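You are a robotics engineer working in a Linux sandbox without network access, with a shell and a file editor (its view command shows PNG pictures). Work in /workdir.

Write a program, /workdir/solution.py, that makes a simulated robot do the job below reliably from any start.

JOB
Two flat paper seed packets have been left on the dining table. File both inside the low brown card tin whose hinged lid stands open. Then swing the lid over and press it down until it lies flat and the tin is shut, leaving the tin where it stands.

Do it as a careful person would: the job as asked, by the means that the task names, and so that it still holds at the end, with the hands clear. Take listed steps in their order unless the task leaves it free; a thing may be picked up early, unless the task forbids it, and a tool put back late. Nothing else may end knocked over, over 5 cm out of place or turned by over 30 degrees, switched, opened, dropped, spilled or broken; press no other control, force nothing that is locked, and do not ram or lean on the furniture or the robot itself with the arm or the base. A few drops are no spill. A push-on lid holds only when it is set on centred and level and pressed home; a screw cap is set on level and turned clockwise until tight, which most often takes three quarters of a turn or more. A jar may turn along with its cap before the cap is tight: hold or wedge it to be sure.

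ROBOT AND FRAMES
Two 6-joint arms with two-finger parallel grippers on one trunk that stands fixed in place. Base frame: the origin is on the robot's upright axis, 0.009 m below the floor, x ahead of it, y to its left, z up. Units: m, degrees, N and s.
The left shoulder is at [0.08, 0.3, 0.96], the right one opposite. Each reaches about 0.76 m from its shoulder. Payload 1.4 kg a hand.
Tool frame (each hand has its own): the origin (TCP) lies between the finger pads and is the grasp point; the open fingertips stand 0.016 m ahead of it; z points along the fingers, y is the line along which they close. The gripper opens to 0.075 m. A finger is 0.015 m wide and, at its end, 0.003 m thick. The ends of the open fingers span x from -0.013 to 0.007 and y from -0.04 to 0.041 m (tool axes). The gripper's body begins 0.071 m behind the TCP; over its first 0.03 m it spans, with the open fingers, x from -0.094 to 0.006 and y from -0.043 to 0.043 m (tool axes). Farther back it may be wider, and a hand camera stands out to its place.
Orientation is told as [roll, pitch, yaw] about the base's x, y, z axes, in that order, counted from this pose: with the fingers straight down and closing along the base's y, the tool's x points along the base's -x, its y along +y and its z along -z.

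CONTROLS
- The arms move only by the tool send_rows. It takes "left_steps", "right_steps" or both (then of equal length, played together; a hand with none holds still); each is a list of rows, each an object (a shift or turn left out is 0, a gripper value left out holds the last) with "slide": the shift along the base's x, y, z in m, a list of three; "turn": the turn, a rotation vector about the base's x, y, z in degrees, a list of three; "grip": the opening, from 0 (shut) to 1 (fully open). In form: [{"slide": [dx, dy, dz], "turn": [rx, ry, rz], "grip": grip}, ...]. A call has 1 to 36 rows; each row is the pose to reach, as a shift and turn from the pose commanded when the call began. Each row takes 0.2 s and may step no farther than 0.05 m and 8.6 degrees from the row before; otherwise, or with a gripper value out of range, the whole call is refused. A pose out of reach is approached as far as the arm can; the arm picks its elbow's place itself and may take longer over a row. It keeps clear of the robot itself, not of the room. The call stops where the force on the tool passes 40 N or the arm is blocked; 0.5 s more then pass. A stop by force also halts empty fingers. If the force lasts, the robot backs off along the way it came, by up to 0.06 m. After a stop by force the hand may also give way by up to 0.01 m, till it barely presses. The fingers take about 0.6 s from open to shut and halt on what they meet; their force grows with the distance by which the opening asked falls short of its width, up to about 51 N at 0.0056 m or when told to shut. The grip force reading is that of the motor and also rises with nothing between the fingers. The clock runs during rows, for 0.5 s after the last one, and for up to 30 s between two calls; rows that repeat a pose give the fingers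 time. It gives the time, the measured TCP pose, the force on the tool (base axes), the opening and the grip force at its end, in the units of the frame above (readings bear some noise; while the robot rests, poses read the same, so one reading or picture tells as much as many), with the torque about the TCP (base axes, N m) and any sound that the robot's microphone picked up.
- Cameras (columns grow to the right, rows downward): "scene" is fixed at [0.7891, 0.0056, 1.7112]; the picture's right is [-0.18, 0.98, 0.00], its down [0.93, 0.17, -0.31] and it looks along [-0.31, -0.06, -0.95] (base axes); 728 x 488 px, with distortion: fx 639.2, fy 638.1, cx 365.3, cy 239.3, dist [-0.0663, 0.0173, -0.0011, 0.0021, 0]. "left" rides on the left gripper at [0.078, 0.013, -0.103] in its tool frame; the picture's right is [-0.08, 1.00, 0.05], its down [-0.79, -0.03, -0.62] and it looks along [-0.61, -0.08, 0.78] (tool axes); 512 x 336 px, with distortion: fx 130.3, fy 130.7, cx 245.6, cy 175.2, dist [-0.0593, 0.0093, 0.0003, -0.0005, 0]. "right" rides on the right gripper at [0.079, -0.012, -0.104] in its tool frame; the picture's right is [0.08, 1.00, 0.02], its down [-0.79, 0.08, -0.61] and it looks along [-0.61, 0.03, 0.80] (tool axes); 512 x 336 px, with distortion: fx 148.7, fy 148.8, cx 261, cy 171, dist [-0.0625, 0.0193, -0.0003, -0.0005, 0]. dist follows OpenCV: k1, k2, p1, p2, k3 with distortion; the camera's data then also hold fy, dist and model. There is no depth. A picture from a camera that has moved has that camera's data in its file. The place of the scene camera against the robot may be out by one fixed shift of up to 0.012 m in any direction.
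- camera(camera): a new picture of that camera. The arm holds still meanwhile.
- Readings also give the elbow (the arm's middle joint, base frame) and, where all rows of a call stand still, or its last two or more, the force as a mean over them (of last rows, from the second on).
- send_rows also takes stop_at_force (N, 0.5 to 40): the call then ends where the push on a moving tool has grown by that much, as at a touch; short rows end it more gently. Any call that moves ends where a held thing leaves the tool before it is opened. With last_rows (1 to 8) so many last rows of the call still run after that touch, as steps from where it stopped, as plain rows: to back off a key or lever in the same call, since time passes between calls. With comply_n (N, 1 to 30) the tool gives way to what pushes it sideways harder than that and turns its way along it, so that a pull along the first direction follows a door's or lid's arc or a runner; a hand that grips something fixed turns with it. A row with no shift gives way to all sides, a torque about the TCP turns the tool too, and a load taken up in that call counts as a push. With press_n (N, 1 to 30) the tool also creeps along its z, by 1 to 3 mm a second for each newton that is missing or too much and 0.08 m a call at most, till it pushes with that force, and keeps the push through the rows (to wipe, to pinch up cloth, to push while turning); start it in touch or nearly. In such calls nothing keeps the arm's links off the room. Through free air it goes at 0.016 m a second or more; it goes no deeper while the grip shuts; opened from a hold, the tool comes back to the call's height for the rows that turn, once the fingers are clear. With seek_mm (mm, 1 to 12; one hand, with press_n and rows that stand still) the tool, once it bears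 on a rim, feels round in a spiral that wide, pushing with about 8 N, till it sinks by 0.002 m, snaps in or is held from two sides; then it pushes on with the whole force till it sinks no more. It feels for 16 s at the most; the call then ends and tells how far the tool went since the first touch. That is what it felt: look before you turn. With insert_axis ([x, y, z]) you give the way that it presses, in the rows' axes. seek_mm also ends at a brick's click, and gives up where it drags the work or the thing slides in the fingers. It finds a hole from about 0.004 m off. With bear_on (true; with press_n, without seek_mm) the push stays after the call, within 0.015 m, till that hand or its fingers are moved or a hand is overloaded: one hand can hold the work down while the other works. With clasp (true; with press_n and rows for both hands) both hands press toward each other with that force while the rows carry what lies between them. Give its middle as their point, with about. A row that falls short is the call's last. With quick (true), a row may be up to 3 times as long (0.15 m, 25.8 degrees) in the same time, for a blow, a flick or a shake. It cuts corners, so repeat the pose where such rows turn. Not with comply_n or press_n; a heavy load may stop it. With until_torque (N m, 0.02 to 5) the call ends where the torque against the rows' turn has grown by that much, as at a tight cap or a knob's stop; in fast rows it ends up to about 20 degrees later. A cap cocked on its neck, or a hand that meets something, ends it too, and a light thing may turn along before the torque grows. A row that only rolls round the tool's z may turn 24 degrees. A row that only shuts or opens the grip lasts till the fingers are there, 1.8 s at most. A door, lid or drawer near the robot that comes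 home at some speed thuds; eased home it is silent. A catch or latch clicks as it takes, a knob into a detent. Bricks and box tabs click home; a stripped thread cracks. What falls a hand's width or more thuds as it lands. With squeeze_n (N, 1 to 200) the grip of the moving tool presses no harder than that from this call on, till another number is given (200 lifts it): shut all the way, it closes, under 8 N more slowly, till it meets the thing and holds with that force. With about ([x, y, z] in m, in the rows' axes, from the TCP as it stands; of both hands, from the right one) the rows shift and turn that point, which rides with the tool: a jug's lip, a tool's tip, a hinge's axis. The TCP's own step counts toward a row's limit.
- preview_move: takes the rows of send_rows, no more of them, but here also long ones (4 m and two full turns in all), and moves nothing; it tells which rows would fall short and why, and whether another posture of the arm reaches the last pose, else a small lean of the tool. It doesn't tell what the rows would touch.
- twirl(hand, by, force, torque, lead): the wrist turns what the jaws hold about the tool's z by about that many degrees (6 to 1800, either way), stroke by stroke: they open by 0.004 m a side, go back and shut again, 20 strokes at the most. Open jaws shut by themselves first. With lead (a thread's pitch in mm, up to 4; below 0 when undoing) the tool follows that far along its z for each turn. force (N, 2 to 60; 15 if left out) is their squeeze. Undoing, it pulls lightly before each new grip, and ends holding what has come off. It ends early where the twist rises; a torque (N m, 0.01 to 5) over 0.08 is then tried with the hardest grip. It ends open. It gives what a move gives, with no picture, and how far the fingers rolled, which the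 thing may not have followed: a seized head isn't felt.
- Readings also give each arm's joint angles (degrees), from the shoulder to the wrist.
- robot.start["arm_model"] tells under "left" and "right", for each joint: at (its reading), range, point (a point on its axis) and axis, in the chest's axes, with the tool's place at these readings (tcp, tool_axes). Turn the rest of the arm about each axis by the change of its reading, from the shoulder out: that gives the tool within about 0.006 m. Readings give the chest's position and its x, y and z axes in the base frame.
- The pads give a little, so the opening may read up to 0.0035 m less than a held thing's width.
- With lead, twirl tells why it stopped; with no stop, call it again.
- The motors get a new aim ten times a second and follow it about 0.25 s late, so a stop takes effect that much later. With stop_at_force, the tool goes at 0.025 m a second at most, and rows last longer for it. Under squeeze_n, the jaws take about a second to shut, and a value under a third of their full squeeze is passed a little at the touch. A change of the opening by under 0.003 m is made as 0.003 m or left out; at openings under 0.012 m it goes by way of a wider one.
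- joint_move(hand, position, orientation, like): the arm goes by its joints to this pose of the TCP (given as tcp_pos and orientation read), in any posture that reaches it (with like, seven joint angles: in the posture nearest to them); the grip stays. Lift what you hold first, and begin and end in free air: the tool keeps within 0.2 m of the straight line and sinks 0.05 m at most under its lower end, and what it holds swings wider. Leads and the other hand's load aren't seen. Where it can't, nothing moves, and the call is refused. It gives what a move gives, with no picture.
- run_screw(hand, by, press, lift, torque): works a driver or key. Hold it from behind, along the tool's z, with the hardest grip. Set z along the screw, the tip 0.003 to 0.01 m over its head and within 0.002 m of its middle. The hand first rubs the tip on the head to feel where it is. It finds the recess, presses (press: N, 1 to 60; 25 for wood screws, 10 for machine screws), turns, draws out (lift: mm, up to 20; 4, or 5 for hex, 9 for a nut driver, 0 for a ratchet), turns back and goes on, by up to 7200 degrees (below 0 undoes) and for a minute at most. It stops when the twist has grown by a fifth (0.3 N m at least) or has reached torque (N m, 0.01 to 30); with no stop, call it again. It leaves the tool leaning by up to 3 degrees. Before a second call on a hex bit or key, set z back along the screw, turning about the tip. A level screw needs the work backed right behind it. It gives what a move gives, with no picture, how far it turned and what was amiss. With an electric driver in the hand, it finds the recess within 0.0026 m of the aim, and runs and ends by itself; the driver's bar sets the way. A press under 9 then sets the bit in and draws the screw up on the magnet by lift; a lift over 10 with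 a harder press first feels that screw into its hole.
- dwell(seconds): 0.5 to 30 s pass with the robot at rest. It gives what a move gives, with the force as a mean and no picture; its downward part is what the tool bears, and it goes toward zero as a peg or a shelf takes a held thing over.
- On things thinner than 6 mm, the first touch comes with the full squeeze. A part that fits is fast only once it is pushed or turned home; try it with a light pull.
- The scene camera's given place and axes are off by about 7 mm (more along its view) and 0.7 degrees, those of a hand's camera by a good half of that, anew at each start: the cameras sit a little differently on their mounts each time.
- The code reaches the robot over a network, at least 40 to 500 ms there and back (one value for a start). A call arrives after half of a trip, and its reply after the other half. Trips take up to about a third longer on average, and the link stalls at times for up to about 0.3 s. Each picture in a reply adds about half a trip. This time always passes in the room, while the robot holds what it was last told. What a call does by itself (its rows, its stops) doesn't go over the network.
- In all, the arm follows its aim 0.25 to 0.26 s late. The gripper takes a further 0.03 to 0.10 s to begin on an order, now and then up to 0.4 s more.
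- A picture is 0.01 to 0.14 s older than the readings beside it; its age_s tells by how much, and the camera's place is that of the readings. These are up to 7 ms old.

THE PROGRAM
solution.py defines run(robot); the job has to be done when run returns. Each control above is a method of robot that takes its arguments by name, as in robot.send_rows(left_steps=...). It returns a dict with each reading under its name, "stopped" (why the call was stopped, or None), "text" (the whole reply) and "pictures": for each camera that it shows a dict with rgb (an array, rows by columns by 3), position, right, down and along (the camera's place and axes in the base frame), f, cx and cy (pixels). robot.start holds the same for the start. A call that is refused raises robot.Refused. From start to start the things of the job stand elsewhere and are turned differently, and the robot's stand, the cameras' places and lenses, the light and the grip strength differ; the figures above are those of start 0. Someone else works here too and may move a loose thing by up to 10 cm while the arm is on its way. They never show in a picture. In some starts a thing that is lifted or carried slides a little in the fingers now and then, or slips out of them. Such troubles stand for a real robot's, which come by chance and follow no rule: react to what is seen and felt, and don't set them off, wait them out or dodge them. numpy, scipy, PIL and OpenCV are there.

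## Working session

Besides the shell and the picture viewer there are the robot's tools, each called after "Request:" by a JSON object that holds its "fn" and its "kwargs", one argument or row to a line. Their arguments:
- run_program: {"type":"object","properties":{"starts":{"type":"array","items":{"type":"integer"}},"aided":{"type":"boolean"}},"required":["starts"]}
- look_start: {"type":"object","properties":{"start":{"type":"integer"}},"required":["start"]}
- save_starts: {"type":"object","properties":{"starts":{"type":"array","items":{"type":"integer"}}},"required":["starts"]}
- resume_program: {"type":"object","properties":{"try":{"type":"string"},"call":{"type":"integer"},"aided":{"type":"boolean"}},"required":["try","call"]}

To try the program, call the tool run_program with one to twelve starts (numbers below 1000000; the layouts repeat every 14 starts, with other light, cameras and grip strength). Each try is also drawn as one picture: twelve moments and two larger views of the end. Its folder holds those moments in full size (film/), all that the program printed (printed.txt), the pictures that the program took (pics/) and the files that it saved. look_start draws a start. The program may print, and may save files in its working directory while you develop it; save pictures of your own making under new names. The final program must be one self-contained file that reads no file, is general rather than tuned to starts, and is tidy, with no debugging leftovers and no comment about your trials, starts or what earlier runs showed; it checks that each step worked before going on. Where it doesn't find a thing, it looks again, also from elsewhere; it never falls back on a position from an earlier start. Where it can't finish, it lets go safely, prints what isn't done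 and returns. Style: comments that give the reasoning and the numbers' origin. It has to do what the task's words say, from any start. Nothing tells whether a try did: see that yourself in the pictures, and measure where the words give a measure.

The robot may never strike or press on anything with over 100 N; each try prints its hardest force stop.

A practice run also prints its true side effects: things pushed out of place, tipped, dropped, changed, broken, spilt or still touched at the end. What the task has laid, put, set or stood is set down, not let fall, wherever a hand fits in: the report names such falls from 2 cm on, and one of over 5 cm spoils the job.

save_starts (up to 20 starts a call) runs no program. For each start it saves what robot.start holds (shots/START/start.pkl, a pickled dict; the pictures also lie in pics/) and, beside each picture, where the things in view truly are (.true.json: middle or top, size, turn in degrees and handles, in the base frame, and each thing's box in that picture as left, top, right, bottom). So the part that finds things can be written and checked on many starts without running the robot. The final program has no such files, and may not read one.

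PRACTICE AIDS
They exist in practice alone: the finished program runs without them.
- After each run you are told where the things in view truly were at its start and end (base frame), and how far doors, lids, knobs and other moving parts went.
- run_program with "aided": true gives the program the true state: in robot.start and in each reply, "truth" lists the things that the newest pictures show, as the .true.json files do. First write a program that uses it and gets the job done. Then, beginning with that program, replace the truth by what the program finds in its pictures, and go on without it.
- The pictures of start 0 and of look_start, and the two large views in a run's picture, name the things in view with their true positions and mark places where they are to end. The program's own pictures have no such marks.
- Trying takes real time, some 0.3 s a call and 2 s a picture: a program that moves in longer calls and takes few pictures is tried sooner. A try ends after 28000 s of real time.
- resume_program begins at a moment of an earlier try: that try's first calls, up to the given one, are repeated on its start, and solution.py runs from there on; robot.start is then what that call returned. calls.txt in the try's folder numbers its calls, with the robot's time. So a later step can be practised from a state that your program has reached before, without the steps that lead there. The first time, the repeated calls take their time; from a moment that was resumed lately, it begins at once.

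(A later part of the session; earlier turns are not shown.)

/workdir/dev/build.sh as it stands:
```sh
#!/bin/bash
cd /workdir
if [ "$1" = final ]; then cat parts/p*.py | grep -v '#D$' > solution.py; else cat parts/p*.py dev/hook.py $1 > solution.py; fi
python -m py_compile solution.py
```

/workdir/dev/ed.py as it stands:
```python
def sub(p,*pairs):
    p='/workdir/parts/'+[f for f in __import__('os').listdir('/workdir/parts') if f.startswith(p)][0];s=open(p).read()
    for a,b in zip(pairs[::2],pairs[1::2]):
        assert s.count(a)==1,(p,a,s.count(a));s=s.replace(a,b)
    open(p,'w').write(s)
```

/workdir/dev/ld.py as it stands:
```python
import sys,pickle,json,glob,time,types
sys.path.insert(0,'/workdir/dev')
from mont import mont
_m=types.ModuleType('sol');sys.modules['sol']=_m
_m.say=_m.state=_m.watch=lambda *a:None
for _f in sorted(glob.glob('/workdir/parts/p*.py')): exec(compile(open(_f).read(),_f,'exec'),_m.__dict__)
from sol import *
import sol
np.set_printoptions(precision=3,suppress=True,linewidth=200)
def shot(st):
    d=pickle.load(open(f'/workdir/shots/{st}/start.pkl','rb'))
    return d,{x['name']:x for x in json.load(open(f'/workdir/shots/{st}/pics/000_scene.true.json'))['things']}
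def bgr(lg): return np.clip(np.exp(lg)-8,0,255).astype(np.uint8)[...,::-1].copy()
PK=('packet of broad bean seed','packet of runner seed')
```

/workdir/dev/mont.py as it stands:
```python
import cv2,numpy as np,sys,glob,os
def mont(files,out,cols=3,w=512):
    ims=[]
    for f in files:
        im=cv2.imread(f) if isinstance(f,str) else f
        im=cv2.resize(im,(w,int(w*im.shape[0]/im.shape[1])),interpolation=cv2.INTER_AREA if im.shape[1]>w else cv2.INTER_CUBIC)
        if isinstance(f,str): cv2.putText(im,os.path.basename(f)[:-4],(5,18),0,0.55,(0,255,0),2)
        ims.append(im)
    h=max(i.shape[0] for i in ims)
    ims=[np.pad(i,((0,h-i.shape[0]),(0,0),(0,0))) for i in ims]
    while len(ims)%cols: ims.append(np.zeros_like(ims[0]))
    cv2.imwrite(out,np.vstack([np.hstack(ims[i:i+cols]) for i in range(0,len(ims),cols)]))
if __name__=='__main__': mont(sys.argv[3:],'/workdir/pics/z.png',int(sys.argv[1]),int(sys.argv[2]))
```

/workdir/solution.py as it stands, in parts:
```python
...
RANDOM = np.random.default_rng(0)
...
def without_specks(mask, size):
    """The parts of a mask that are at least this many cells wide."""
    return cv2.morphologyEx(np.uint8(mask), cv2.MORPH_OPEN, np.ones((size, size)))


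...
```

```bash
cd /workdir && cat parts/p7*.py; cat dev/hook.py
```

```text
# ---------------------------------------------------------------- the job

PACKETS = 2
ROUNDS = 20  # five do the job; the rest are for setbacks
HOLD = 8     # N: ample for a few grams, and kind to the seed
CRAMPED = 5  # with room enough, sliding, pinching and laying cost 2 to 3 together


class Job:
    def __init__(self, robot):
        self.link = Link(robot)
        self.table = TableMap(View(robot.start["pictures"]["scene"]))
        self.arms = [Arm(self.link, robot.start, side, self.table) for side in ("left", "right")]
        self.tin = self.clutter = None
        self.edges = []           # of the table, the front one first
        self.scenes = []          # the scene camera's picture at each survey
        self.packets = []         # those outside the tin
        self.filed = 0
        self.unconfirmed = False  # a packet has left the hand at the tin, but was not yet seen in it
        self.load = None          # the plan by which the packet in hand was taken, and its outline
        self.presses = 0

    @property
    def front(self):
        return self.edges[0]

    def planner(self, arm):
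        other, = (a for a in self.arms if a is not arm)
        return Planner(arm, other, self.edges, self.tin, self.clutter, self.packets)

    def plan(self, step, *details):
        """The better arm's plan for a step."""
        return min((step(self.planner(arm), *details) for arm in self.arms), key=lambda p: p.cost)

    def approach(self, plan):
        """Go to a plan's first pose and return the hand camera's view from there."""
        arm = plan.arm
        say("plan", arm.side, "cost %.2f" % plan.cost, plan.values, plan.dbg and (plan.dbg[0].clip(max=99).astype(int), int(plan.dbg[1])))  #D
        if plan.cost >= BARRED:
            raise Setback("neither arm has clear poses for the next step")
        hand = hand_balls(arm.opening)
        if self.load:
            hand = np.vstack([hand, np.insert(self.load[1], 3, 0.01, axis=1)])
        arm.swing(self.planner(arm).route(arm.postures(plan.tips[:1], plan.tools[:1])[0], hand))
        return arm.look()

    def park(self, arm):
        if np.abs(arm.joints - PARKED).max() > 3:
            if self.clutter:
                arm.swing(self.planner(arm).route(PARKED, hand_balls(arm.opening)))
            else:  # before the first survey the hands stand high, and this way only lifts them
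                arm.swing([RAISED, PARKED])
        if arm.opening < FULL_OPENING - 0.002:
            arm.grip(FULL_OPENING)

    def calibrate(self, arm):
        """A hand that has not yet found the map, or seen its own fingertips against a light
        ground, looks down at one place of the table after another."""
        for share in RANDOM.permutation([0.25, 0.5, 0.75]):
            if not (arm.located and all(arm.fingertip_rays)):
                along = np.interp(share, (0, 1), self.front.ends)
                plan = self.planner(arm).sight(self.front.point(along, 0.12))
                if plan.cost < 1:
                    self.approach(plan)

    # ------------------------------------------------------------ taking stock

    def seek(self, name, finder):
        """What the finder makes of the scene camera's picture, else of either hand's."""
        found = finder(self.scenes[-1])
        for arm in self.arms:
            found = found or finder(arm.peek())
        if not found:
            raise Setback(f"the {name} is not to be seen")
        return found

    def loose_packets(self, view, found):
        """Those that lie on the table and outside the tin, each with its tracker."""
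        return [replace(p, tracker=Tracker(view, p)) for p in found
                if on_table(self.edges, p.centre) > 0 and self.tin.outside(p.centre) > 0]

    def search_by_hand(self):
        """Look down on one place after another, each time where a packet is likeliest:
        within easy reach, and not yet in plain view of any camera."""
        def in_plain_view(view):
            return cv2.erode(np.uint8(view.without([self.tin.hull()]).colours(grid)[1]),
                             np.ones((8, 8)))

        grid = level_grid(WORKPLACE, WORK_REACH, 0.01)
        odds = np.exp(-(norm(grid - WORKPLACE, axis=2) / WORK_REACH) ** 4)
        odds *= (on_table(self.edges, grid) > 0) & (self.tin.outside(grid) > 0.02)
        odds *= 1 - 0.8 * in_plain_view(self.scenes[-1])
        for _ in range(12):
            spot = grid.reshape(-1, 3)[blur(odds, 5).argmax()]
            plan, distance = self.plan(Planner.sight, spot), norm(grid - spot, axis=2)
            say("search", spot, plan.cost)  #D
            if plan.cost < 1:
                view = self.approach(plan)
                self.park(plan.arm)
                if packets := self.loose_packets(view, find_packets(view, spot, 0.2)):
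                    return packets
                odds *= 1 - 0.9 * in_plain_view(view) * (distance < 0.2)
            odds *= 1 - 0.9 * (distance < 0.08)
        return []

    def look_round_corner(self, packet):
        """Seek the table's side edge on the packet's side of the tin; True if it is found."""
        sign = 1 if self.front.along(packet.centre - self.tin.point([0, 0, 0])) < 0 else -1
        for inward in (0.15, 0.1, 0.2):
            plan = self.plan(Planner.sight, self.front.point(self.front.ends[sign < 0], inward))
            if plan.cost < 1:
                views = [self.scenes[-1], self.approach(plan)]
                self.park(plan.arm)
                if side := find_side([*views, plan.arm.peek()], self.front, sign):
                    self.edges.append(side)
                    self.clutter = Clutter(self.scenes[-1], self.edges, self.tin, self.packets)
                    say("side", side)  #D
                    return True
        return False

    def survey(self):
        """Take stock with the arms out of the way."""
        for arm in self.arms:
            self.park(arm)
        scene = self.link.view("scene").without(
            ring(centre, radius + 0.015) for arm in self.arms
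            for centre, radius in arm.bulk(hand_balls(arm.opening)))
        self.scenes.append(scene)
        self.table.add(scene)
        self.edges = self.edges or [self.seek("table's edge", partial(find_edge, table=self.table))]
        self.tin = self.seek("tin", partial(find_tin, edge=self.front, known=self.tin))
        self.packets = self.loose_packets(scene, find_packets(scene, WORKPLACE, WORK_REACH))
        for stray in self.loose_packets(scene, find_strays(self.scenes, self.tin)):
            if (self.filed + len(self.packets) < PACKETS
                    and all(norm(stray.centre - p.centre) > 0.04 for p in self.packets)):
                self.packets.append(stray)
        self.clutter = Clutter(scene, self.edges, self.tin, self.packets)
        if self.unconfirmed and contents_changed(scene, self.scenes[-2], self.tin):
            self.filed, self.unconfirmed = self.filed + 1, False
        if not self.packets and self.filed < PACKETS:
            self.packets = self.search_by_hand()
            # One that was let go at the tin and lies nowhere round it is in it, behind a wall.
            self.filed, self.unconfirmed = self.filed + self.unconfirmed, False
        self.filed = max(0, min(self.filed, PACKETS - len(self.packets)))
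        self.unconfirmed &= self.filed + len(self.packets) < PACKETS
        say("survey", self.edges if len(self.scenes) == 1 else "", "filed", self.filed, self.unconfirmed, self.packets)  #D

    def check_tin(self):
        if tin_has_moved(self.link.view("scene"), self.scenes[-1], self.tin):
            raise Setback("the tin is no longer where it was")

    # ------------------------------------------------------------ the packets

    def slide(self, plan, packet, edge, along):
        """Slide a packet under two fingertips until one end juts over the table's edge."""
        arm, tips, tools, tracker = plan.arm, plan.tips, plan.tools, packet.tracker
        self.edge = edge  #D
        spot = tips[1] - packet.centre
        packet = tracker.find(self.approach(plan), packet, 0.025)
        for height, opening in ((0.025, FULL_OPENING), (0.008, SLIDE_OPENING)):
            arm.move(packet.centre + spot + height * UP, tools[1], opening=opening)
            packet = tracker.find(arm.look(), packet, 0.008)
        # The pads grip paper far better than the table does, so some 2 N are enough.
        push, sink = -1.5 * UP, -PACKET_THICK / 2 * UP
        goal = aim = edge.point(along, OVERHANG_INWARD) + PACKET_THICK * UP
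        try:
            arm.move(packet.centre + spot + sink, tools[1], step=0.003, push=push)
            arm.move(tips[2:-1] + sink, tools[2:-1], step=0.008, push=push)
            packet = Packet(tips[-2] - PRESS_OFFSET * heading(edge.yaw),
                            packet.yaw + bearing(tools[-1][:, 1]) - bearing(tools[1][:, 1]))
            for tries_left in range(4, -1, -1):
                packet = tracker.find(arm.look(), packet, 0.025)
                state("drag", arm)  #D
                square = wrap(edge.yaw - packet.yaw, 180)
                if not tries_left or (-0.003 < edge.inward(packet.centre) - OVERHANG_INWARD < 0.005
                                      and norm(packet.centre - goal) < 0.012 and abs(square) < 12):
                    break
                spot = turn([0, 0, square]) @ (arm.tip - packet.centre) * [1, 1, 0]
                if norm(spot - (PRESS_OFFSET + 0.004) * heading(edge.yaw)) > 0.018:
                    raise Setback("the packet is slipping from under the fingers")
                spun = bearing(arm.tool[:, 1]) + square - bearing(tools[-1][:, 1])
                arm.move(aim + spot + sink, turn([0, 0, spun]) @ tools[-1], step=0.005, push=push)
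                # Friction holds the soft wrist back by some mm, so each new try aims farther.
                aim = aim + 0.002 * (goal - packet.centre) / norm(goal - packet.centre)
                packet = Packet(goal, packet.yaw + square)
        finally:
            arm.move(arm.tip, push=push)  # a strained arm would flick the packet as it lifts
            arm.move(arm.tip + 0.05 * UP, step=0.008)
        arm.grip(FULL_OPENING)
        packet = tracker.find(arm.look(), packet, 0.015)
        if (edge.inward(packet.centre) > OVERHANG_INWARD + 0.008
                or norm(packet.centre - goal) > 0.025):
            raise Setback("the packet did not come to its place at the edge")
        return packet

    def let_go(self, pinch):
        """Open the jaws at the edge and back them off the jutting end."""
        pinch.arm.grip(PINCH_OPENING)
        self.load = None
        pinch.arm.move(pinch.tips[[2, 1]], pinch.tools[0], step=0.008)

    def pinch(self, plan, packet, edge):
        """Take the jutting end by its faces and lift the packet in over the table."""
        arm, tips, tool = plan.arm, plan.tips, plan.tools[0]
        self.approach(plan)
        tips += (edge.along(packet.centre) - plan.values[0]) * heading(edge.yaw + 90)
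        arm.move(tips[1], tool, opening=PINCH_OPENING)
        packet.tracker.find(arm.look(), packet, 0.015)
        try:
            arm.move(tips[2], tool, step=0.01)
            arm.move(tips[3], tool, step=0.008)
            arm.grip(0, HOLD)
            state("gripped", arm, 1)  #D
            if not arm.holds_packet:
                raise Setback("the jaws missed the packet")
        except Setback:
            self.let_go(plan)
            raise
        self.load = plan, held_outline(packet, arm.tip, arm.tool)
        arm.move(tips[[4, 0]], tool, step=0.012)
        state("lifted", arm, 1, self.load[1])  #D

    def plan_pick(self, packet):
        """The cost, edge and plans for that place which suits sliding, pinching and laying best."""
        pinches = [(self.planner(arm).pinch(packet, edge, side), edge)
                   for arm in self.arms for edge in self.edges for side in (1, -1)]
        options = []
        for pinch, edge in sorted(pinches, key=lambda pair: pair[0].cost):
            if all(pinch.cost < option[0] for option in options):
                slide = self.plan(Planner.slide, packet, edge, pinch.values[0])
                options.append((pinch.cost + slide.cost, edge, slide, pinch))
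        return min(options, key=lambda option: option[0])

    def pick(self, packet):
        cost, edge, slide, pinch = self.plan_pick(packet)
        if cost > CRAMPED and len(self.edges) == 1 and self.look_round_corner(packet):
            cost, edge, slide, pinch = self.plan_pick(packet)
        packet = self.slide(slide, packet, edge, pinch.values[0])
        if slide.arm is not pinch.arm:
            self.park(slide.arm)
        self.calibrate(pinch.arm)
        self.pinch(pinch, packet, edge)

    def check_hold(self, arm):
        if not arm.holds_packet:
            raise Setback("the packet has slipped out of the jaws")

    def lay(self):
        """Lay the packet in hand on the tin's floor."""
        pinch, outline = self.load
        self.check_hold(pinch.arm)
        plan = self.planner(pinch.arm).lay(outline)
        arm, tips, tool = plan.arm, plan.tips, plan.tools[0]
        self.approach(plan)
        state("over", arm, 0, outline)  #D
        self.check_hold(arm)
        self.check_tin()
        try:
            arm.move(tips[:2], tool, step=0.01)
            arm.look()
            arm.move(tips[2], tool, step=0.005)
            state("down", arm, 1, outline)  #D
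            arm.grip(RELEASE_OPENING)
            self.load, self.unconfirmed = None, True
            arm.move(tips[3], tool, step=0.005)
        finally:
            arm.move(arm.tip + max(tips[4, 2] - arm.tip[2], 0) * UP, step=0.012)
        state("out", arm, 1)  #D
        arm.grip(0, HOLD)
        state("empty", arm)  #D
        if arm.holds_packet:
            self.load, self.unconfirmed = (pinch, outline), False
            raise Setback("the packet came out again on the lower finger")

    def unload(self):
        """After a setback: put the packet back at the edge, or note where it slipped out."""
        if not self.load:
            return
        pinch, arm = self.load[0], self.load[0].arm
        arm.grip(0, HOLD)
        if arm.holds_packet:
            self.approach(pinch)
            arm.move(pinch.tips[[4, 3]], pinch.tools[0], step=0.008)
            self.let_go(pinch)
        else:
            self.load, self.unconfirmed = None, self.tin.outside(arm.tip) < PACKET_LENGTH

    # ------------------------------------------------------------ the lid

    def approach_lid(self, step):
        plan = self.plan(step)
        self.calibrate(plan.arm)
        plan.arm.grip(0)
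        self.approach(plan)
        self.check_tin()
        return plan.arm, plan.tips, plan.tools

    def swing_lid(self):
        """Push the lid over with the shut fingers, which keep to one spot of it."""
        arm, tips, tools = self.approach_lid(Planner.swing_lid)
        spot = (tips[2] - self.tin.hinge) @ self.tin.lid_axes * [1, 1, 0] + 0.004 * UP
        arc = replace(self.tin, lid=np.linspace(self.tin.lid, LID_NEARLY_DOWN, len(tools) - 2))
        arm.move(tips[:3], tools[:3], step=0.01)
        arm.move(arc.lid_point(spot), tools[2:], step=0.008)
        self.tin.lid = LID_NEARLY_DOWN
        arm.move(tips[-1] + 0.03 * UP, tools[-1])
        state("swung", arm, 1)  #D

    def press_lid(self):
        """Press the lid's free edge, harder step by step, until the catch clicks."""
        if self.presses == 3:
            raise DeadEnd("the lid's catch does not click")
        arm, (above, spot), (tool, _) = self.approach_lid(Planner.press_lid)
        arm.move(spot + 0.05 * UP, tool)
        arm.look()
        self.presses += 1
        try:
            arm.move(spot, tool, step=0.005)
            for force in (4, 8, 12, 16, 21, 26, 32):  # a catch takes up to about 25 N
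                arm.move(spot, tool, push=-force * UP)
                state(f"press {force}", arm)  #D
                if self.link.clicked:
                    break
            arm.move(spot, tool, push=-UP)  # a wrist that is still bent would drag the tin
        finally:
            arm.move(above, tool, step=0.01)

    # ------------------------------------------------------------ the whole

    def advance(self):
        """Take stock and do the next thing; True once nothing is left."""
        self.unload()
        self.survey()
        if self.packets:
            if not self.tin.is_open:
                raise DeadEnd("the lid is down while a packet lies outside")
            # The one nearer the edge goes first, or it could be in the other's way.
            self.pick(min(self.packets, key=lambda p: self.front.inward(p.centre)))
            self.lay()
        elif self.filed < PACKETS:
            raise DeadEnd("a packet is nowhere to be seen")
        elif self.tin.is_open:
            self.swing_lid()
        elif not self.link.clicked:
            self.press_lid()
        else:
            return True
        return False

    def give_up(self, why):
        for step in (self.unload, *(partial(self.park, arm) for arm in self.arms)):
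            with suppress(Setback):
                step()
        print(f"Not done, as {why}: {self.filed} of {PACKETS} packets are filed,"
              " and the lid is not latched.")


def run(robot):
    job = Job(robot)
    watch(job)  #D
    for _ in range(ROUNDS):
        try:
            if job.advance():
                print("Both packets are filed and the lid has clicked shut.")
                return
        except DeadEnd as why:
            job.give_up(why)
            return
        except Setback as trouble:
            print(f"Trying again: {trouble}.")
            say("SETBACK", trouble)  #D
    job.give_up("there were too many setbacks")


import pickle, builtins, dataclasses
_OUT=open('out.txt','w');_S=_J=None
def _f(x):
    if isinstance(x,Packet): return 'P'+_f([x.centre[0],x.centre[1],int(x.yaw),'%.2f'%x.score])
    if dataclasses.is_dataclass(x): return type(x).__name__[0]+_f(astuple(x))
    if isinstance(x,(list,tuple,np.ndarray)): return '['+' '.join(map(_f,x))+']'
    if isinstance(x,(float,np.floating)): return '%.3f'%x if abs(x)<1 else '%.1f'%x
    return str(x)
def say(*a): builtins.print(len(_S.log)-1,*map(_f,a),file=_OUT,flush=True)
def watch(j):
    global _J;_J=j
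def _mm(x): return [int(round(v*1000)) for v in x]
def state(tag,a,pic=0,outline=None):
    T=_S.T
    if pic and T: _S.camera(camera=a.side)
    o=a.reply;E=_J.edge;out=[tag,'tip',_mm([E.inward(a.tip),E.along(a.tip),a.tip[2]-TABLE_Z]),'w%.1f'%(a.opening*1000),o[a.side+'_gripper_force'],'F',[round(f) for f in o[a.side+'_force']],o.get('heard','')]
    if T and 'recipes tin' in T:
        z0=T['recipes tin']['foot_top_z'][0]
        if 'lid' in tag or 'press' in tag or 'swung' in tag: out+=['lid',T['recipes tin lid']['now'],T['recipes tin']['centre'],T['recipes tin']['tilt']]
        else:
            P=min((T[n] for n in T if 'packet' in n),key=lambda p:norm(p['centre']-a.read_tcp))
            out+=['rel',_mm((P['centre']-a.read_tcp)@a.read_tool),'z',_mm([P['centre'][2]-z0]+[c[2]-z0 for c in P.get('corners',[])])]
            if outline is not None: out+=['exp',_mm(outline.mean(0)),_mm((a.tip+(outline[[0,2,5,7]]-TIP)@a.tool.T)[:,2]-TABLE_Z)]
    say(*out)
class Spy:
    def __init__(s,r): s.r=r;s.start=r.start;s.Refused=r.Refused;s.log=[('start',{},r.start)];s.T={};s._t(r.start)
    def _t(s,o):
        for x in o.get('truth',[]): s.T[x['name']]=x
    def __getattr__(s,n):
        def f(**k):
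            o=getattr(s.r,n)(**k);s.log.append((n,k,o));s._t(o)
            if o.get('heard'): say('HEARD',o['heard'])
            return o
        return f
_run=run
def run(robot):
    global _S;_S=Spy(robot)
    try: _run(_S)
    finally: pickle.dump(_S.log,open('log.pkl','wb'))
```

```bash
cd /workdir && dev/build.sh final && awk 'length>100 {print FILENAME": "FNR": "length": "$0}' solution.py; wc -l solution.py; python -m pyflakes solution.py 2>&1 | head; grep -n "say(\|dbg\|state(" solution.py; cat dev/ed.py; cat dev/t_pl.py; cat dev/t_pl2.py
```

```text
solution.py: 510: 101:     for rim in cv2.findContours(without_specks(new, 6), cv2.RETR_EXTERNAL, cv2.CHAIN_APPROX_NONE)[0]:
solution.py: 1197: 101:         the direct way is tight, wide random detours of it vie with small ones of the best so far."""
solution.py: 1205: 101:             moves = (spread * [[1, 0.4], [1, -0.4]] @ RANDOM.normal(size=(100, 2, 6))).reshape(-1, 6)
solution.py: 1433: 101:         self.unconfirmed = False  # a packet has left the hand at the tin, but was not yet seen in it
1770 solution.py
python3.13: No module named pyflakes
def sub(p,*pairs):
    p='/workdir/parts/'+[f for f in __import__('os').listdir('/workdir/parts') if f.startswith(p)][0];s=open(p).read()
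    for a,b in zip(pairs[::2],pairs[1::2]):
        assert s.count(a)==1,(p,a,s.count(a));s=s.replace(a,b)
    open(p,'w').write(s)
from ld import *
def setup(st):
    d,T=shot(st);v=View(d['pictures']['scene']);M=TableMap(v);e=find_edge(v,M)
    t=find_tin(v,e)
    A=[Arm(None,d,s,M) for s in ('left','right')]
    P=find_packets(v,WORKPLACE,0.36)[:2]
    C=Clutter(v.without([ring(c,r+.015) for a in A for c,r in a.bulk(hand_balls(0.075))]),[e],t,P)
    for a in A: a.joints=PARKED
    return v,e,t,A,P,C
from t_pl import *
def g(d): return '-' if d is None else ','.join('%d'%min(x,99) for x in (*d[0],d[1]))
def do(st):
    v,e,t,A,P,C=setup(st);t0=time.time();o=['== %d edge %.0f %.2f tin %.2f %.2f %.0f'%(st,e.yaw,e.distance,t.x,t.y,t.yaw)]
    PL=[Planner(a,o_,[e],t,C,P) for a,o_ in (A,A[::-1])]
    for p in P:
        r=[]
        for q in PL:
            for s in (1,-1):
                pl=q.pinch(p,e,s);x=pl.values;r.append((pl.cost,'%s%+d %.2f+%.2f @%.2f %s h%d (%s) lay(%s)'%(q.arm.side[0],s,pl.own,pl.cost-pl.own,x[0],x[1:4].astype(int),x[4]*1000,g(pl.dbg),g(getattr(pl,'laydbg',None))),x[0]))
        r.sort();k=r[0];sl=min((q.slide(p,e,k[2]) for q in PL),key=lambda p:p.cost)
        o.append(' %.2f '%e.along(p.centre)+k[1]+' sl%.2f(%s) next %.1f'%(sl.cost,g(sl.dbg),r[1][0]))
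    for f in (Planner.swing_lid,Planner.press_lid):
        pl=min((f(q) for q in PL),key=lambda p:p.cost);o[0]+=' | %.2f (%s)'%(pl.cost,g(pl.dbg))
    return '\n'.join(o)+' t%d'%(time.time()-t0)
from multiprocessing import Pool
with Pool(2) as p:
    for o in p.imap(do,map(int,sys.argv[1:])): print(o,flush=True)
```

```bash
cd /workdir/dev && python - <<'E'
from ed import sub
sub('p3','''    strays = []
    for rim in cv2.findContours(without_specks(new, 6), cv2.RETR_EXTERNAL, cv2.CHAIN_APPROX_NONE)[0]:
''','''    rims, _ = cv2.findContours(without_specks(new, 6), cv2.RETR_EXTERNAL, cv2.CHAIN_APPROX_NONE)
    strays = []
    for rim in rims:
''')
sub('p6','''        """Stations that lead to a posture: off from the start, across, and in to the goal. Where
        the direct way is tight, wide random detours of it vie with small ones of the best so far."""''',
'''        """Stations that lead to a posture: off from the start, across, and in to the goal.
        Where the direct way is tight, wide random detours of it are tried, and small ones
        of the best way so far."""''',
'''            moves = (spread * [[1, 0.4], [1, -0.4]] @ RANDOM.normal(size=(100, 2, 6))).reshape(-1, 6)
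''','''            moves = np.vstack(spread * [[1, 0.4], [1, -0.4]] @ RANDOM.normal(size=(100, 2, 6)))
''')
sub('p7','''# a packet has left the hand at the tin, but was not yet seen in it''','''# a packet has left the hand at the tin, but is not yet seen in it''')
sub('p4','''np.zeros(5),
                            [0.02''','''np.zeros(5),
                               [0.02''')
E
cd /workdir && dev/build.sh final && awk 'length>100 {print FILENAME": "FNR": "length": "$0}' solution.py
python - <<'E'
import ast,collections
src=open('/workdir/solution.py').read();t=ast.parse(src)
defs=collections.Counter();uses=collections.Counter()
for n in ast.walk(t):
    if isinstance(n,(ast.FunctionDef,ast.ClassDef)): defs[n.name]+=1
    elif isinstance(n,ast.Name): (defs if isinstance(n.ctx,ast.Store) else uses)[n.id]+=1
    elif isinstance(n,ast.Attribute): (defs if isinstance(n.ctx,ast.Store) else uses)[n.attr]+=1
    elif isinstance(n,ast.alias): defs[n.asname or n.name]+=1
print([d for d in defs if not uses[d]])
for f in ast.walk(t):
    if isinstance(f,ast.FunctionDef):
        st={a.arg for a in f.args.args}|{n.id for n in ast.walk(f) if isinstance(n,ast.Name) and isinstance(n.ctx,ast.Store)}
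        ld={n.id for n in ast.walk(f) if isinstance(n,ast.Name) and isinstance(n.ctx,ast.Load)}
        if st-ld-{'_','self'}: print(f.name,st-ld-{'_','self'})
E
dev/build.sh; cd dev && timeout 550 python t_pl2.py 12 13 40 41 54 55 2>&1 | tail -20
```

```text
['run', '__init__', '_']
== 12 edge -6 0.33 tin 0.58 -0.07 72 | 0.05 (63,24,16,99,36,13) | 0.20 (74,27,20,99,99,10)
 -0.20 r+1 0.73+0.99 @-0.28 [-83  16   1] h54 (12,99,99,16,99,6) lay(30,12,23,99,76,11) sl0.26(41,43,99,66,99,18) next 3.0
 0.13 r-1 0.56+1.12 @0.25 [89 23 -3] h94 (10,96,24,21,80,15) lay(37,13,30,99,80,11) sl0.17(37,77,34,99,68,11) next 3.1 t12
== 13 edge 4 0.40 tin 0.61 0.04 76 | 0.05 (75,40,18,99,50,19) | 0.53 (78,27,20,99,99,10)
 -0.25 l+1 0.23+1.89 @-0.25 [-84  15   1] h99 (12,58,99,34,99,16) lay(37,11,19,99,99,28) sl0.09(41,99,99,99,99,16) next 2.5
 0.14 r-1 0.25+0.79 @0.16 [84 16  1] h86 (12,36,28,36,99,11) lay(26,13,23,99,99,10) sl0.15(45,57,33,80,99,42) next 2.8 t12
== 40 edge -7 0.34 tin 0.59 -0.06 72 | 0.05 (73,32,16,99,99,25) | 0.25 (75,27,20,99,99,10)
 -0.19 l+1 0.87+2.41 @-0.05 [-87  18  -3] h64 (9,73,36,20,99,6) lay(36,9,16,99,99,25) sl0.30(41,29,67,87,99,12) next 3.4
 0.14 r-1 0.47+1.05 @0.25 [87 23  0] h82 (12,93,24,22,99,13) lay(37,13,31,99,99,11) sl0.15(39,77,34,99,99,11) next 3.5 t11
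== 41 edge 4 0.37 tin 0.58 0.02 76 | 0.05 (64,41,16,99,73,37) | 0.48 (78,27,20,99,99,10)
 -0.26 l+1 0.23+1.95 @-0.26 [-84  15   1] h99 (12,54,99,33,99,16) lay(38,11,17,99,99,33) sl0.10(41,99,99,99,99,20) next 2.6
 0.13 r-1 0.25+0.83 @0.15 [85 16  0] h91 (12,35,25,35,99,11) lay(29,13,25,99,91,10) sl0.12(25,30,35,99,99,15) next 2.9 t11
== 54 edge -6 0.33 tin 0.58 -0.07 72 | 0.05 (50,27,17,99,43,26) | 0.22 (74,27,20,99,99,10)
 -0.20 r+1 0.65+1.01 @-0.29 [-83  15   1] h49 (13,99,99,21,99,7) lay(32,12,25,99,82,11) sl0.26(41,42,99,95,99,15) next 3.0
 0.12 r-1 0.52+1.11 @0.24 [88 23 -1] h84 (11,95,24,21,80,14) lay(37,13,31,99,83,11) sl0.16(38,78,34,99,68,11) next 3.2 t10
== 55 edge 4 0.37 tin 0.58 0.03 77 | 0.05 (99,61,18,99,60,28) | 0.46 (78,27,20,99,99,10)
 -0.26 l+1 0.23+1.99 @-0.26 [-84  15   1] h99 (12,55,99,34,99,16) lay(37,11,19,99,99,28) sl0.09(41,99,99,99,99,17) next 2.5
 0.13 r-1 0.25+0.83 @0.15 [85 16  0] h92 (12,35,25,31,99,11) lay(26,13,23,99,91,10) sl0.10(29,34,34,99,99,12) next 3.0 t11
```

Request:
{"fn": "run_program", "kwargs": {
  "starts": [110,111,112,113,114,115,116,117,118,119,120,121],
  "aided": false
}}

```text
start 110: the program ran to its end; ended at 307 s after 110 calls; force stops 0; side effects: none; picture: runs/021_start110/film.png
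truly, at the start (base frame, m): packet of broad bean seed middle [0.455, 0.085, 0.756], turned -98.0 degrees; recipes tin middle [0.588, -0.063, 0.778], turned -18.0 degrees; packet of runner seed middle [0.529, -0.255, 0.756], turned 140.0 degrees; recipes tin lid middle [0.611, 0.006, 0.862], turned to 103.9 degrees (shut 0.0, open 105.0)
truly, at the end (base frame, m): recipes tin middle [0.588, -0.063, 0.778], turned -18.0 degrees; recipes tin lid middle [0.587, -0.067, 0.806], turned to -0.0 degrees (shut 0.0, open 105.0)
truly, parts that move: recipes tin lid turns from 0 (shut) to 105 (open) degrees: 103.9 at the start, 0 to 104 on the way, -0 at the end
Both packets are filed and the lid has clicked shut.

start 111: the program ran to its end; ended at 303 s after 112 calls; force stops 0; side effects: none; picture: runs/021_start111/film.png
truly, at the start (base frame, m): packet of broad bean seed middle [0.403, 0.154, 0.762], turned -130.0 degrees; recipes tin middle [0.579, 0.02, 0.786], turned -14.0 degrees; packet of runner seed middle [0.476, -0.234, 0.762], turned -46.0 degrees; recipes tin lid middle [0.598, 0.096, 0.878], turned to 103.6 degrees (shut 0.0, open 105.0); tea plate middle [0.807, 0.214, 0.775], turned 171.0 degrees; place mat middle [0.807, 0.214, 0.762], turned 171.0 degrees
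truly, at the end (base frame, m): packet of broad bean seed middle [0.58, 0.012, 0.767]; recipes tin middle [0.579, 0.02, 0.786], turned -14.0 degrees; packet of runner seed middle [0.588, 0.019, 0.768]; recipes tin lid middle [0.578, 0.016, 0.817], turned to -0.0 degrees (shut 0.0, open 105.0)
truly, parts that move: recipes tin lid turns from 0 (shut) to 105 (open) degrees: 103.6 at the start, -0 to 103.7 on the way, -0 at the end
Both packets are filed and the lid has clicked shut.

start 112: the program ran to its end; ended at 283 s after 104 calls; force stops 0; side effects: none; picture: runs/021_start112/film.png
truly, at the start (base frame, m): packet of broad bean seed middle [0.575, 0.177, 0.761], turned 174.0 degrees; recipes tin middle [0.646, -0.005, 0.786], turned 15.0 degrees; packet of runner seed middle [0.593, -0.255, 0.761], turned -101.0 degrees; recipes tin lid middle [0.628, 0.064, 0.879], turned to 97.4 degrees (shut 0.0, open 105.0); tea plate middle [0.81, 0.232, 0.774], turned -175.0 degrees; place mat middle [0.81, 0.232, 0.761], turned -175.0 degrees; sugar lump middle [0.797, -0.15, 0.779], turned -42.0 degrees
truly, at the end (base frame, m): recipes tin middle [0.646, -0.005, 0.786], turned 15.0 degrees; recipes tin lid middle [0.648, -0.009, 0.816], turned to -0.0 degrees (shut 0.0, open 105.0)
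truly, parts that move: recipes tin lid turns from 0 (shut) to 105 (open) degrees: 97.4 at the start, -0 to 97.5 on the way, -0 at the end
Both packets are filed and the lid has clicked shut.

start 113: the program ran to its end; ended at 296 s after 108 calls; force stops 0; side effects: none; picture: runs/021_start113/film.png
truly, at the start (base frame, m): packet of broad bean seed middle [0.504, 0.211, 0.745], turned -112.0 degrees; recipes tin middle [0.65, 0.044, 0.769], turned -180.0 degrees; packet of runner seed middle [0.478, -0.091, 0.745], turned 11.0 degrees; recipes tin lid middle [0.65, -0.027, 0.858], turned to 100.0 degrees (shut 0.0, open 105.0)
truly, at the end (base frame, m): packet of broad bean seed middle [0.658, 0.05, 0.751]; recipes tin middle [0.65, 0.044, 0.769], turned 180.0 degrees; packet of runner seed middle [0.643, 0.048, 0.749]; recipes tin lid middle [0.65, 0.048, 0.798], turned to -0.0 degrees (shut 0.0, open 105.0)
truly, parts that move: recipes tin lid turns from 0 (shut) to 105 (open) degrees: 100 at the start, -0 to 100.1 on the way, -0 at the end; dining light switch turns from -10 (shut) to 10 (open) degrees: 10 at the start, 10 to 10 on the way, 10 at the end; kitchen light switch turns from -10 (shut) to 10 (open) degrees: 10 at the start, 10 to 10 on the way, 10 at the end
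Both packets are filed and the lid has clicked shut.

start 114: the program ran to its end; ended at 284 s after 108 calls; force stops 0; side effects: none; picture: runs/021_start114/film.png
truly, at the start (base frame, m): packet of broad bean seed middle [0.403, 0.231, 0.757], turned 83.0 degrees; recipes tin middle [0.539, -0.009, 0.78], turned -95.0 degrees; packet of runner seed middle [0.414, -0.127, 0.757], turned -62.0 degrees; recipes tin lid middle [0.596, -0.014, 0.868], turned to 88.5 degrees (shut 0.0, open 105.0)
truly, at the end (base frame, m): packet of broad bean seed middle [0.527, 0.011, 0.763]; recipes tin middle [0.539, -0.009, 0.78], turned -95.0 degrees; packet of runner seed middle [0.524, -0.002, 0.765]; recipes tin lid middle [0.535, -0.009, 0.808], turned to -0.0 degrees (shut 0.0, open 105.0)
truly, parts that move: recipes tin lid turns from 0 (shut) to 105 (open) degrees: 88.5 at the start, -0 to 88.5 on the way, -0 at the end
Both packets are filed and the lid has clicked shut.

start 115: the program ran to its end; ended at 298 s after 114 calls; force stops 0; side effects: none; picture: runs/021_start115/film.png
truly, at the start (base frame, m): packet of broad bean seed middle [0.59, 0.146, 0.76], turned 79.0 degrees; recipes tin middle [0.557, -0.163, 0.782], turned -145.0 degrees; packet of runner seed middle [0.381, -0.157, 0.76], turned 153.0 degrees; recipes tin lid middle [0.598, -0.221, 0.865], turned to 103.9 degrees (shut 0.0, open 105.0)
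truly, at the end (base frame, m): packet of broad bean seed middle [0.551, -0.158, 0.767]; recipes tin middle [0.557, -0.163, 0.782], turned -145.0 degrees; recipes tin lid middle [0.555, -0.16, 0.81], turned to -0.0 degrees (shut 0.0, open 105.0)
truly, parts that move: recipes tin lid turns from 0 (shut) to 105 (open) degrees: 103.9 at the start, -0 to 104 on the way, -0 at the end
Both packets are filed and the lid has clicked shut.

start 116: the program ran to its end; ended at 280 s after 110 calls; force stops 0; side effects: none; picture: runs/021_start116/film.png
truly, at the start (base frame, m): packet of broad bean seed middle [0.481, 0.156, 0.76], turned -105.0 degrees; recipes tin middle [0.624, -0.059, 0.783], turned -91.0 degrees; packet of runner seed middle [0.641, -0.273, 0.76], turned 86.0 degrees; recipes tin lid middle [0.685, -0.06, 0.87], turned to 92.5 degrees (shut 0.0, open 105.0); sugar lump middle [0.81, -0.187, 0.778], turned 19.0 degrees; sugar lump middle [0.817, -0.207, 0.778], turned 19.0 degrees
truly, at the end (base frame, m): packet of broad bean seed middle [0.616, -0.062, 0.764]; recipes tin middle [0.624, -0.059, 0.783], turned -91.0 degrees; packet of runner seed middle [0.625, -0.039, 0.766]; recipes tin lid middle [0.62, -0.059, 0.811], turned to -0.0 degrees (shut 0.0, open 105.0)
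truly, parts that move: recipes tin lid turns from 0 (shut) to 105 (open) degrees: 92.5 at the start, -0 to 92.6 on the way, -0 at the end; kitchen light switch turns from -10 (shut) to 10 (open) degrees: 10 at the start, 10 to 10 on the way, 10 at the end
Both packets are filed and the lid has clicked shut.

start 117: the program ran to its end; ended at 322 s after 111 calls; force stops 0; side effects: none; picture: runs/021_start117/film.png
truly, at the start (base frame, m): packet of broad bean seed middle [0.595, 0.11, 0.749], turned -30.0 degrees; recipes tin middle [0.547, -0.054, 0.773], turned -11.0 degrees; packet of runner seed middle [0.462, -0.256, 0.749], turned 136.0 degrees; recipes tin lid middle [0.56, 0.019, 0.865], turned to 100.0 degrees (shut 0.0, open 105.0); toast rack middle [0.744, -0.394, 0.778], turned -44.0 degrees; sugar lump middle [0.782, -0.207, 0.766], turned -9.0 degrees; sugar lump middle [0.786, -0.186, 0.766], turned -9.0 degrees; sugar bowl middle [0.793, -0.199, 0.778], turned -9.0 degrees; sugar lump middle [0.801, -0.211, 0.766], turned -9.0 degrees; sugar lump middle [0.805, -0.19, 0.766], turned -9.0 degrees
truly, at the end (base frame, m): packet of broad bean seed middle [0.548, -0.061, 0.757]; recipes tin middle [0.547, -0.054, 0.773], turned -11.0 degrees; recipes tin lid middle [0.546, -0.058, 0.803], turned to -0.0 degrees (shut 0.0, open 105.0)
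truly, parts that move: recipes tin lid turns from 0 (shut) to 105 (open) degrees: 100 at the start, -0 to 100.1 on the way, -0 at the end
Both packets are filed and the lid has clicked shut.

start 118: the program ran to its end; ended at 416 s after 154 calls; force stops 0; side effects: none; picture: runs/021_start118/film.png
truly, at the start (base frame, m): packet of broad bean seed middle [0.44, 0.093, 0.755], turned 145.0 degrees; recipes tin middle [0.578, -0.006, 0.778], turned -26.0 degrees; packet of runner seed middle [0.497, -0.156, 0.755], turned 84.0 degrees; recipes tin lid middle [0.608, 0.056, 0.863], turned to 100.0 degrees (shut 0.0, open 105.0)
truly, at the end (base frame, m): recipes tin middle [0.578, -0.006, 0.778], turned -26.0 degrees; packet of runner seed middle [0.563, -0.012, 0.761]; recipes tin lid middle [0.576, -0.01, 0.806], turned to -0.0 degrees (shut 0.0, open 105.0)
truly, parts that move: recipes tin lid turns from 0 (shut) to 105 (open) degrees: 100 at the start, -0 to 100.1 on the way, -0 at the end
Trying again: the packet is slipping from under the fingers.
Trying again: the packet is no longer where it was.
Both packets are filed and the lid has clicked shut.

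start 119: the program ran to its end; ended at 311 s after 110 calls; force stops 0; side effects: none; picture: runs/021_start119/film.png
truly, at the start (base frame, m): packet of broad bean seed middle [0.583, 0.145, 0.744], turned 33.0 degrees; recipes tin middle [0.45, -0.022, 0.768], turned -68.0 degrees; packet of runner seed middle [0.418, -0.215, 0.744], turned -119.0 degrees; recipes tin lid middle [0.51, 0.003, 0.861], turned to 92.2 degrees (shut 0.0, open 105.0)
truly, at the end (base frame, m): packet of broad bean seed middle [0.431, -0.017, 0.748]; recipes tin middle [0.45, -0.022, 0.768], turned -68.0 degrees; packet of runner seed middle [0.438, -0.046, 0.751]; recipes tin lid middle [0.446, -0.023, 0.798], turned to -0.0 degrees (shut 0.0, open 105.0)
truly, parts that move: recipes tin lid turns from 0 (shut) to 105 (open) degrees: 92.2 at the start, -0 to 92.3 on the way, -0 at the end
Both packets are filed and the lid has clicked shut.

start 120: the program ran to its end; ended at 340 s after 112 calls; force stops 0; side effects: none; picture: runs/021_start120/film.png
truly, at the start (base frame, m): packet of broad bean seed middle [0.518, 0.097, 0.754], turned 89.0 degrees; recipes tin middle [0.529, -0.109, 0.777], turned 163.0 degrees; packet of runner seed middle [0.338, -0.247, 0.754], turned 11.0 degrees; recipes tin lid middle [0.506, -0.181, 0.866], turned to 103.1 degrees (shut 0.0, open 105.0); toast rack middle [0.762, -0.358, 0.783], turned -34.0 degrees; sugar lump middle [0.736, -0.14, 0.771], turned -43.0 degrees; tea plate middle [0.748, 0.161, 0.766], turned -177.0 degrees; sugar lump middle [0.749, -0.153, 0.771], turned -43.0 degrees; place mat middle [0.748, 0.161, 0.754], turned -177.0 degrees; sugar bowl middle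 [0.75, -0.139, 0.783], turned -43.0 degrees; sugar lump middle [0.751, -0.125, 0.771], turned -43.0 degrees; sugar lump middle [0.765, -0.138, 0.771], turned -43.0 degrees
truly, at the end (base frame, m): packet of broad bean seed middle [0.517, -0.107, 0.759]; recipes tin middle [0.529, -0.11, 0.777], turned 163.0 degrees; packet of runner seed middle [0.533, -0.103, 0.758]; recipes tin lid middle [0.53, -0.106, 0.807], turned to -0.0 degrees (shut 0.0, open 105.0)
truly, parts that move: recipes tin lid turns from 0 (shut) to 105 (open) degrees: 103.1 at the start, -0 to 103.2 on the way, -0 at the end
Trying again: the packet is no longer where it was.
Both packets are filed and the lid has clicked shut.

start 121: the program ran to its end; ended at 324 s after 128 calls; force stops 0; side effects: none; picture: runs/021_start121/film.png
truly, at the start (base frame, m): packet of broad bean seed middle [0.519, 0.262, 0.745], turned -152.0 degrees; recipes tin middle [0.556, -0.102, 0.768], turned 25.0 degrees; packet of runner seed middle [0.383, -0.174, 0.745], turned -55.0 degrees; recipes tin lid middle [0.526, -0.039, 0.858], turned to 97.1 degrees (shut 0.0, open 105.0)
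truly, at the end (base frame, m): recipes tin middle [0.556, -0.102, 0.768], turned 25.0 degrees; packet of runner seed middle [0.531, -0.105, 0.749]; recipes tin lid middle [0.557, -0.106, 0.798], turned to -0.0 degrees (shut 0.0, open 105.0)
truly, parts that move: recipes tin lid turns from 0 (shut) to 105 (open) degrees: 97.1 at the start, -0 to 97.1 on the way, -0 at the end
Trying again: the packet is no longer where it was.
Trying again: the packet is slipping from under the fingers.
Both packets are filed and the lid has clicked shut.
```

```bash
cd /workdir && cat dev/ld.py; cat dev/zoom.py; ls runs/021_start110 runs/021_start110/pics | head -70; tail -25 runs/021_start110/calls.txt | cut -c1-150
```

```text
import sys,pickle,json,glob,time,types
sys.path.insert(0,'/workdir/dev')
from mont import mont
_m=types.ModuleType('sol');sys.modules['sol']=_m
_m.say=_m.state=_m.watch=lambda *a:None
for _f in sorted(glob.glob('/workdir/parts/p*.py')): exec(compile(open(_f).read(),_f,'exec'),_m.__dict__)
from sol import *
import sol
np.set_printoptions(precision=3,suppress=True,linewidth=200)
def shot(st):
    d=pickle.load(open(f'/workdir/shots/{st}/start.pkl','rb'))
    return d,{x['name']:x for x in json.load(open(f'/workdir/shots/{st}/pics/000_scene.true.json'))['things']}
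def bgr(lg): return np.clip(np.exp(lg)-8,0,255).astype(np.uint8)[...,::-1].copy()
PK=('packet of broad bean seed','packet of runner seed')
from ld import *
# zoom.py COLS run:idx,... hand pictures, cropped round the fingertips
ims=[]
for a in sys.argv[2:]:
    r,idx=a.split(':');L=pickle.load(open(glob.glob(f'/workdir/runs/{r}')[0]+'/log.pkl','rb'))
    for i in map(int,idx.split(',')):
        while L[i][0]!='camera': i-=1
        s=L[i][1]['camera'];v=View(L[i][2]['pictures'][s]);im=cv2.getRectSubPix(bgr(v.log),(150,130),(255,150))
        im=cv2.resize(im,(300,260),interpolation=cv2.INTER_CUBIC);cv2.putText(im,f'{r[4:]} {i}',(4,16),0,0.5,(255,0,0),2);ims.append(im)
mont(ims,'/workdir/pics/z.png',int(sys.argv[1]),300)
runs/021_start110:
calls.txt
film
film.png
log.pkl
out.txt
pics
printed.txt
solution.py

runs/021_start110/pics:
000_left.json
000_left.png
000_right.json
000_right.png
000_scene.json
000_scene.png
004_scene.json
004_scene.png
007_left.json
007_left.png
009_left.json
009_left.png
011_left.json
011_left.png
016_left.json
016_left.png
018_left.json
018_left.png
021_left.json
021_left.png
026_left.json
026_left.png
032_right.json
032_right.png
034_right.json
034_right.png
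037_right.json
037_right.png
039_right.json
039_right.png
048_right.json
048_right.png
049_scene.json
049_scene.png
051_right.json
051_right.png
063_scene.json
063_scene.png
066_right.json
066_right.png
068_right.json
068_right.png
070_right.json
070_right.png
076_right.json
076_right.png
078_right.json
078_right.png
083_right.json
083_right.png
086_right.json
086_right.png
088_right.json
088_right.png
097_right.json
097_right.png
098_scene.json
098_scene.png
100_right.json
86 238.1 s camera
87 243.7 s send_rows
88 250.4 s send_rows
89 250.7 s camera
90 251.2 s camera
91 254.3 s send_rows
92 260.9 s send_rows
93 262.8 s send_rows
94 270.9 s send_rows
95 272.5 s send_rows
96 272.8 s camera
97 278.7 s send_rows
98 284.6 s send_rows
99 285.0 s camera
100 285.6 s camera
101 287.4 s send_rows
102 287.8 s camera
103 291.9 s send_rows
104 293.1 s send_rows
105 294.4 s send_rows
106 295.6 s send_rows
107 299.1 s send_rows
108 305.0 s send_rows
109 306.4 s send_rows
110 306.7 s camera
```

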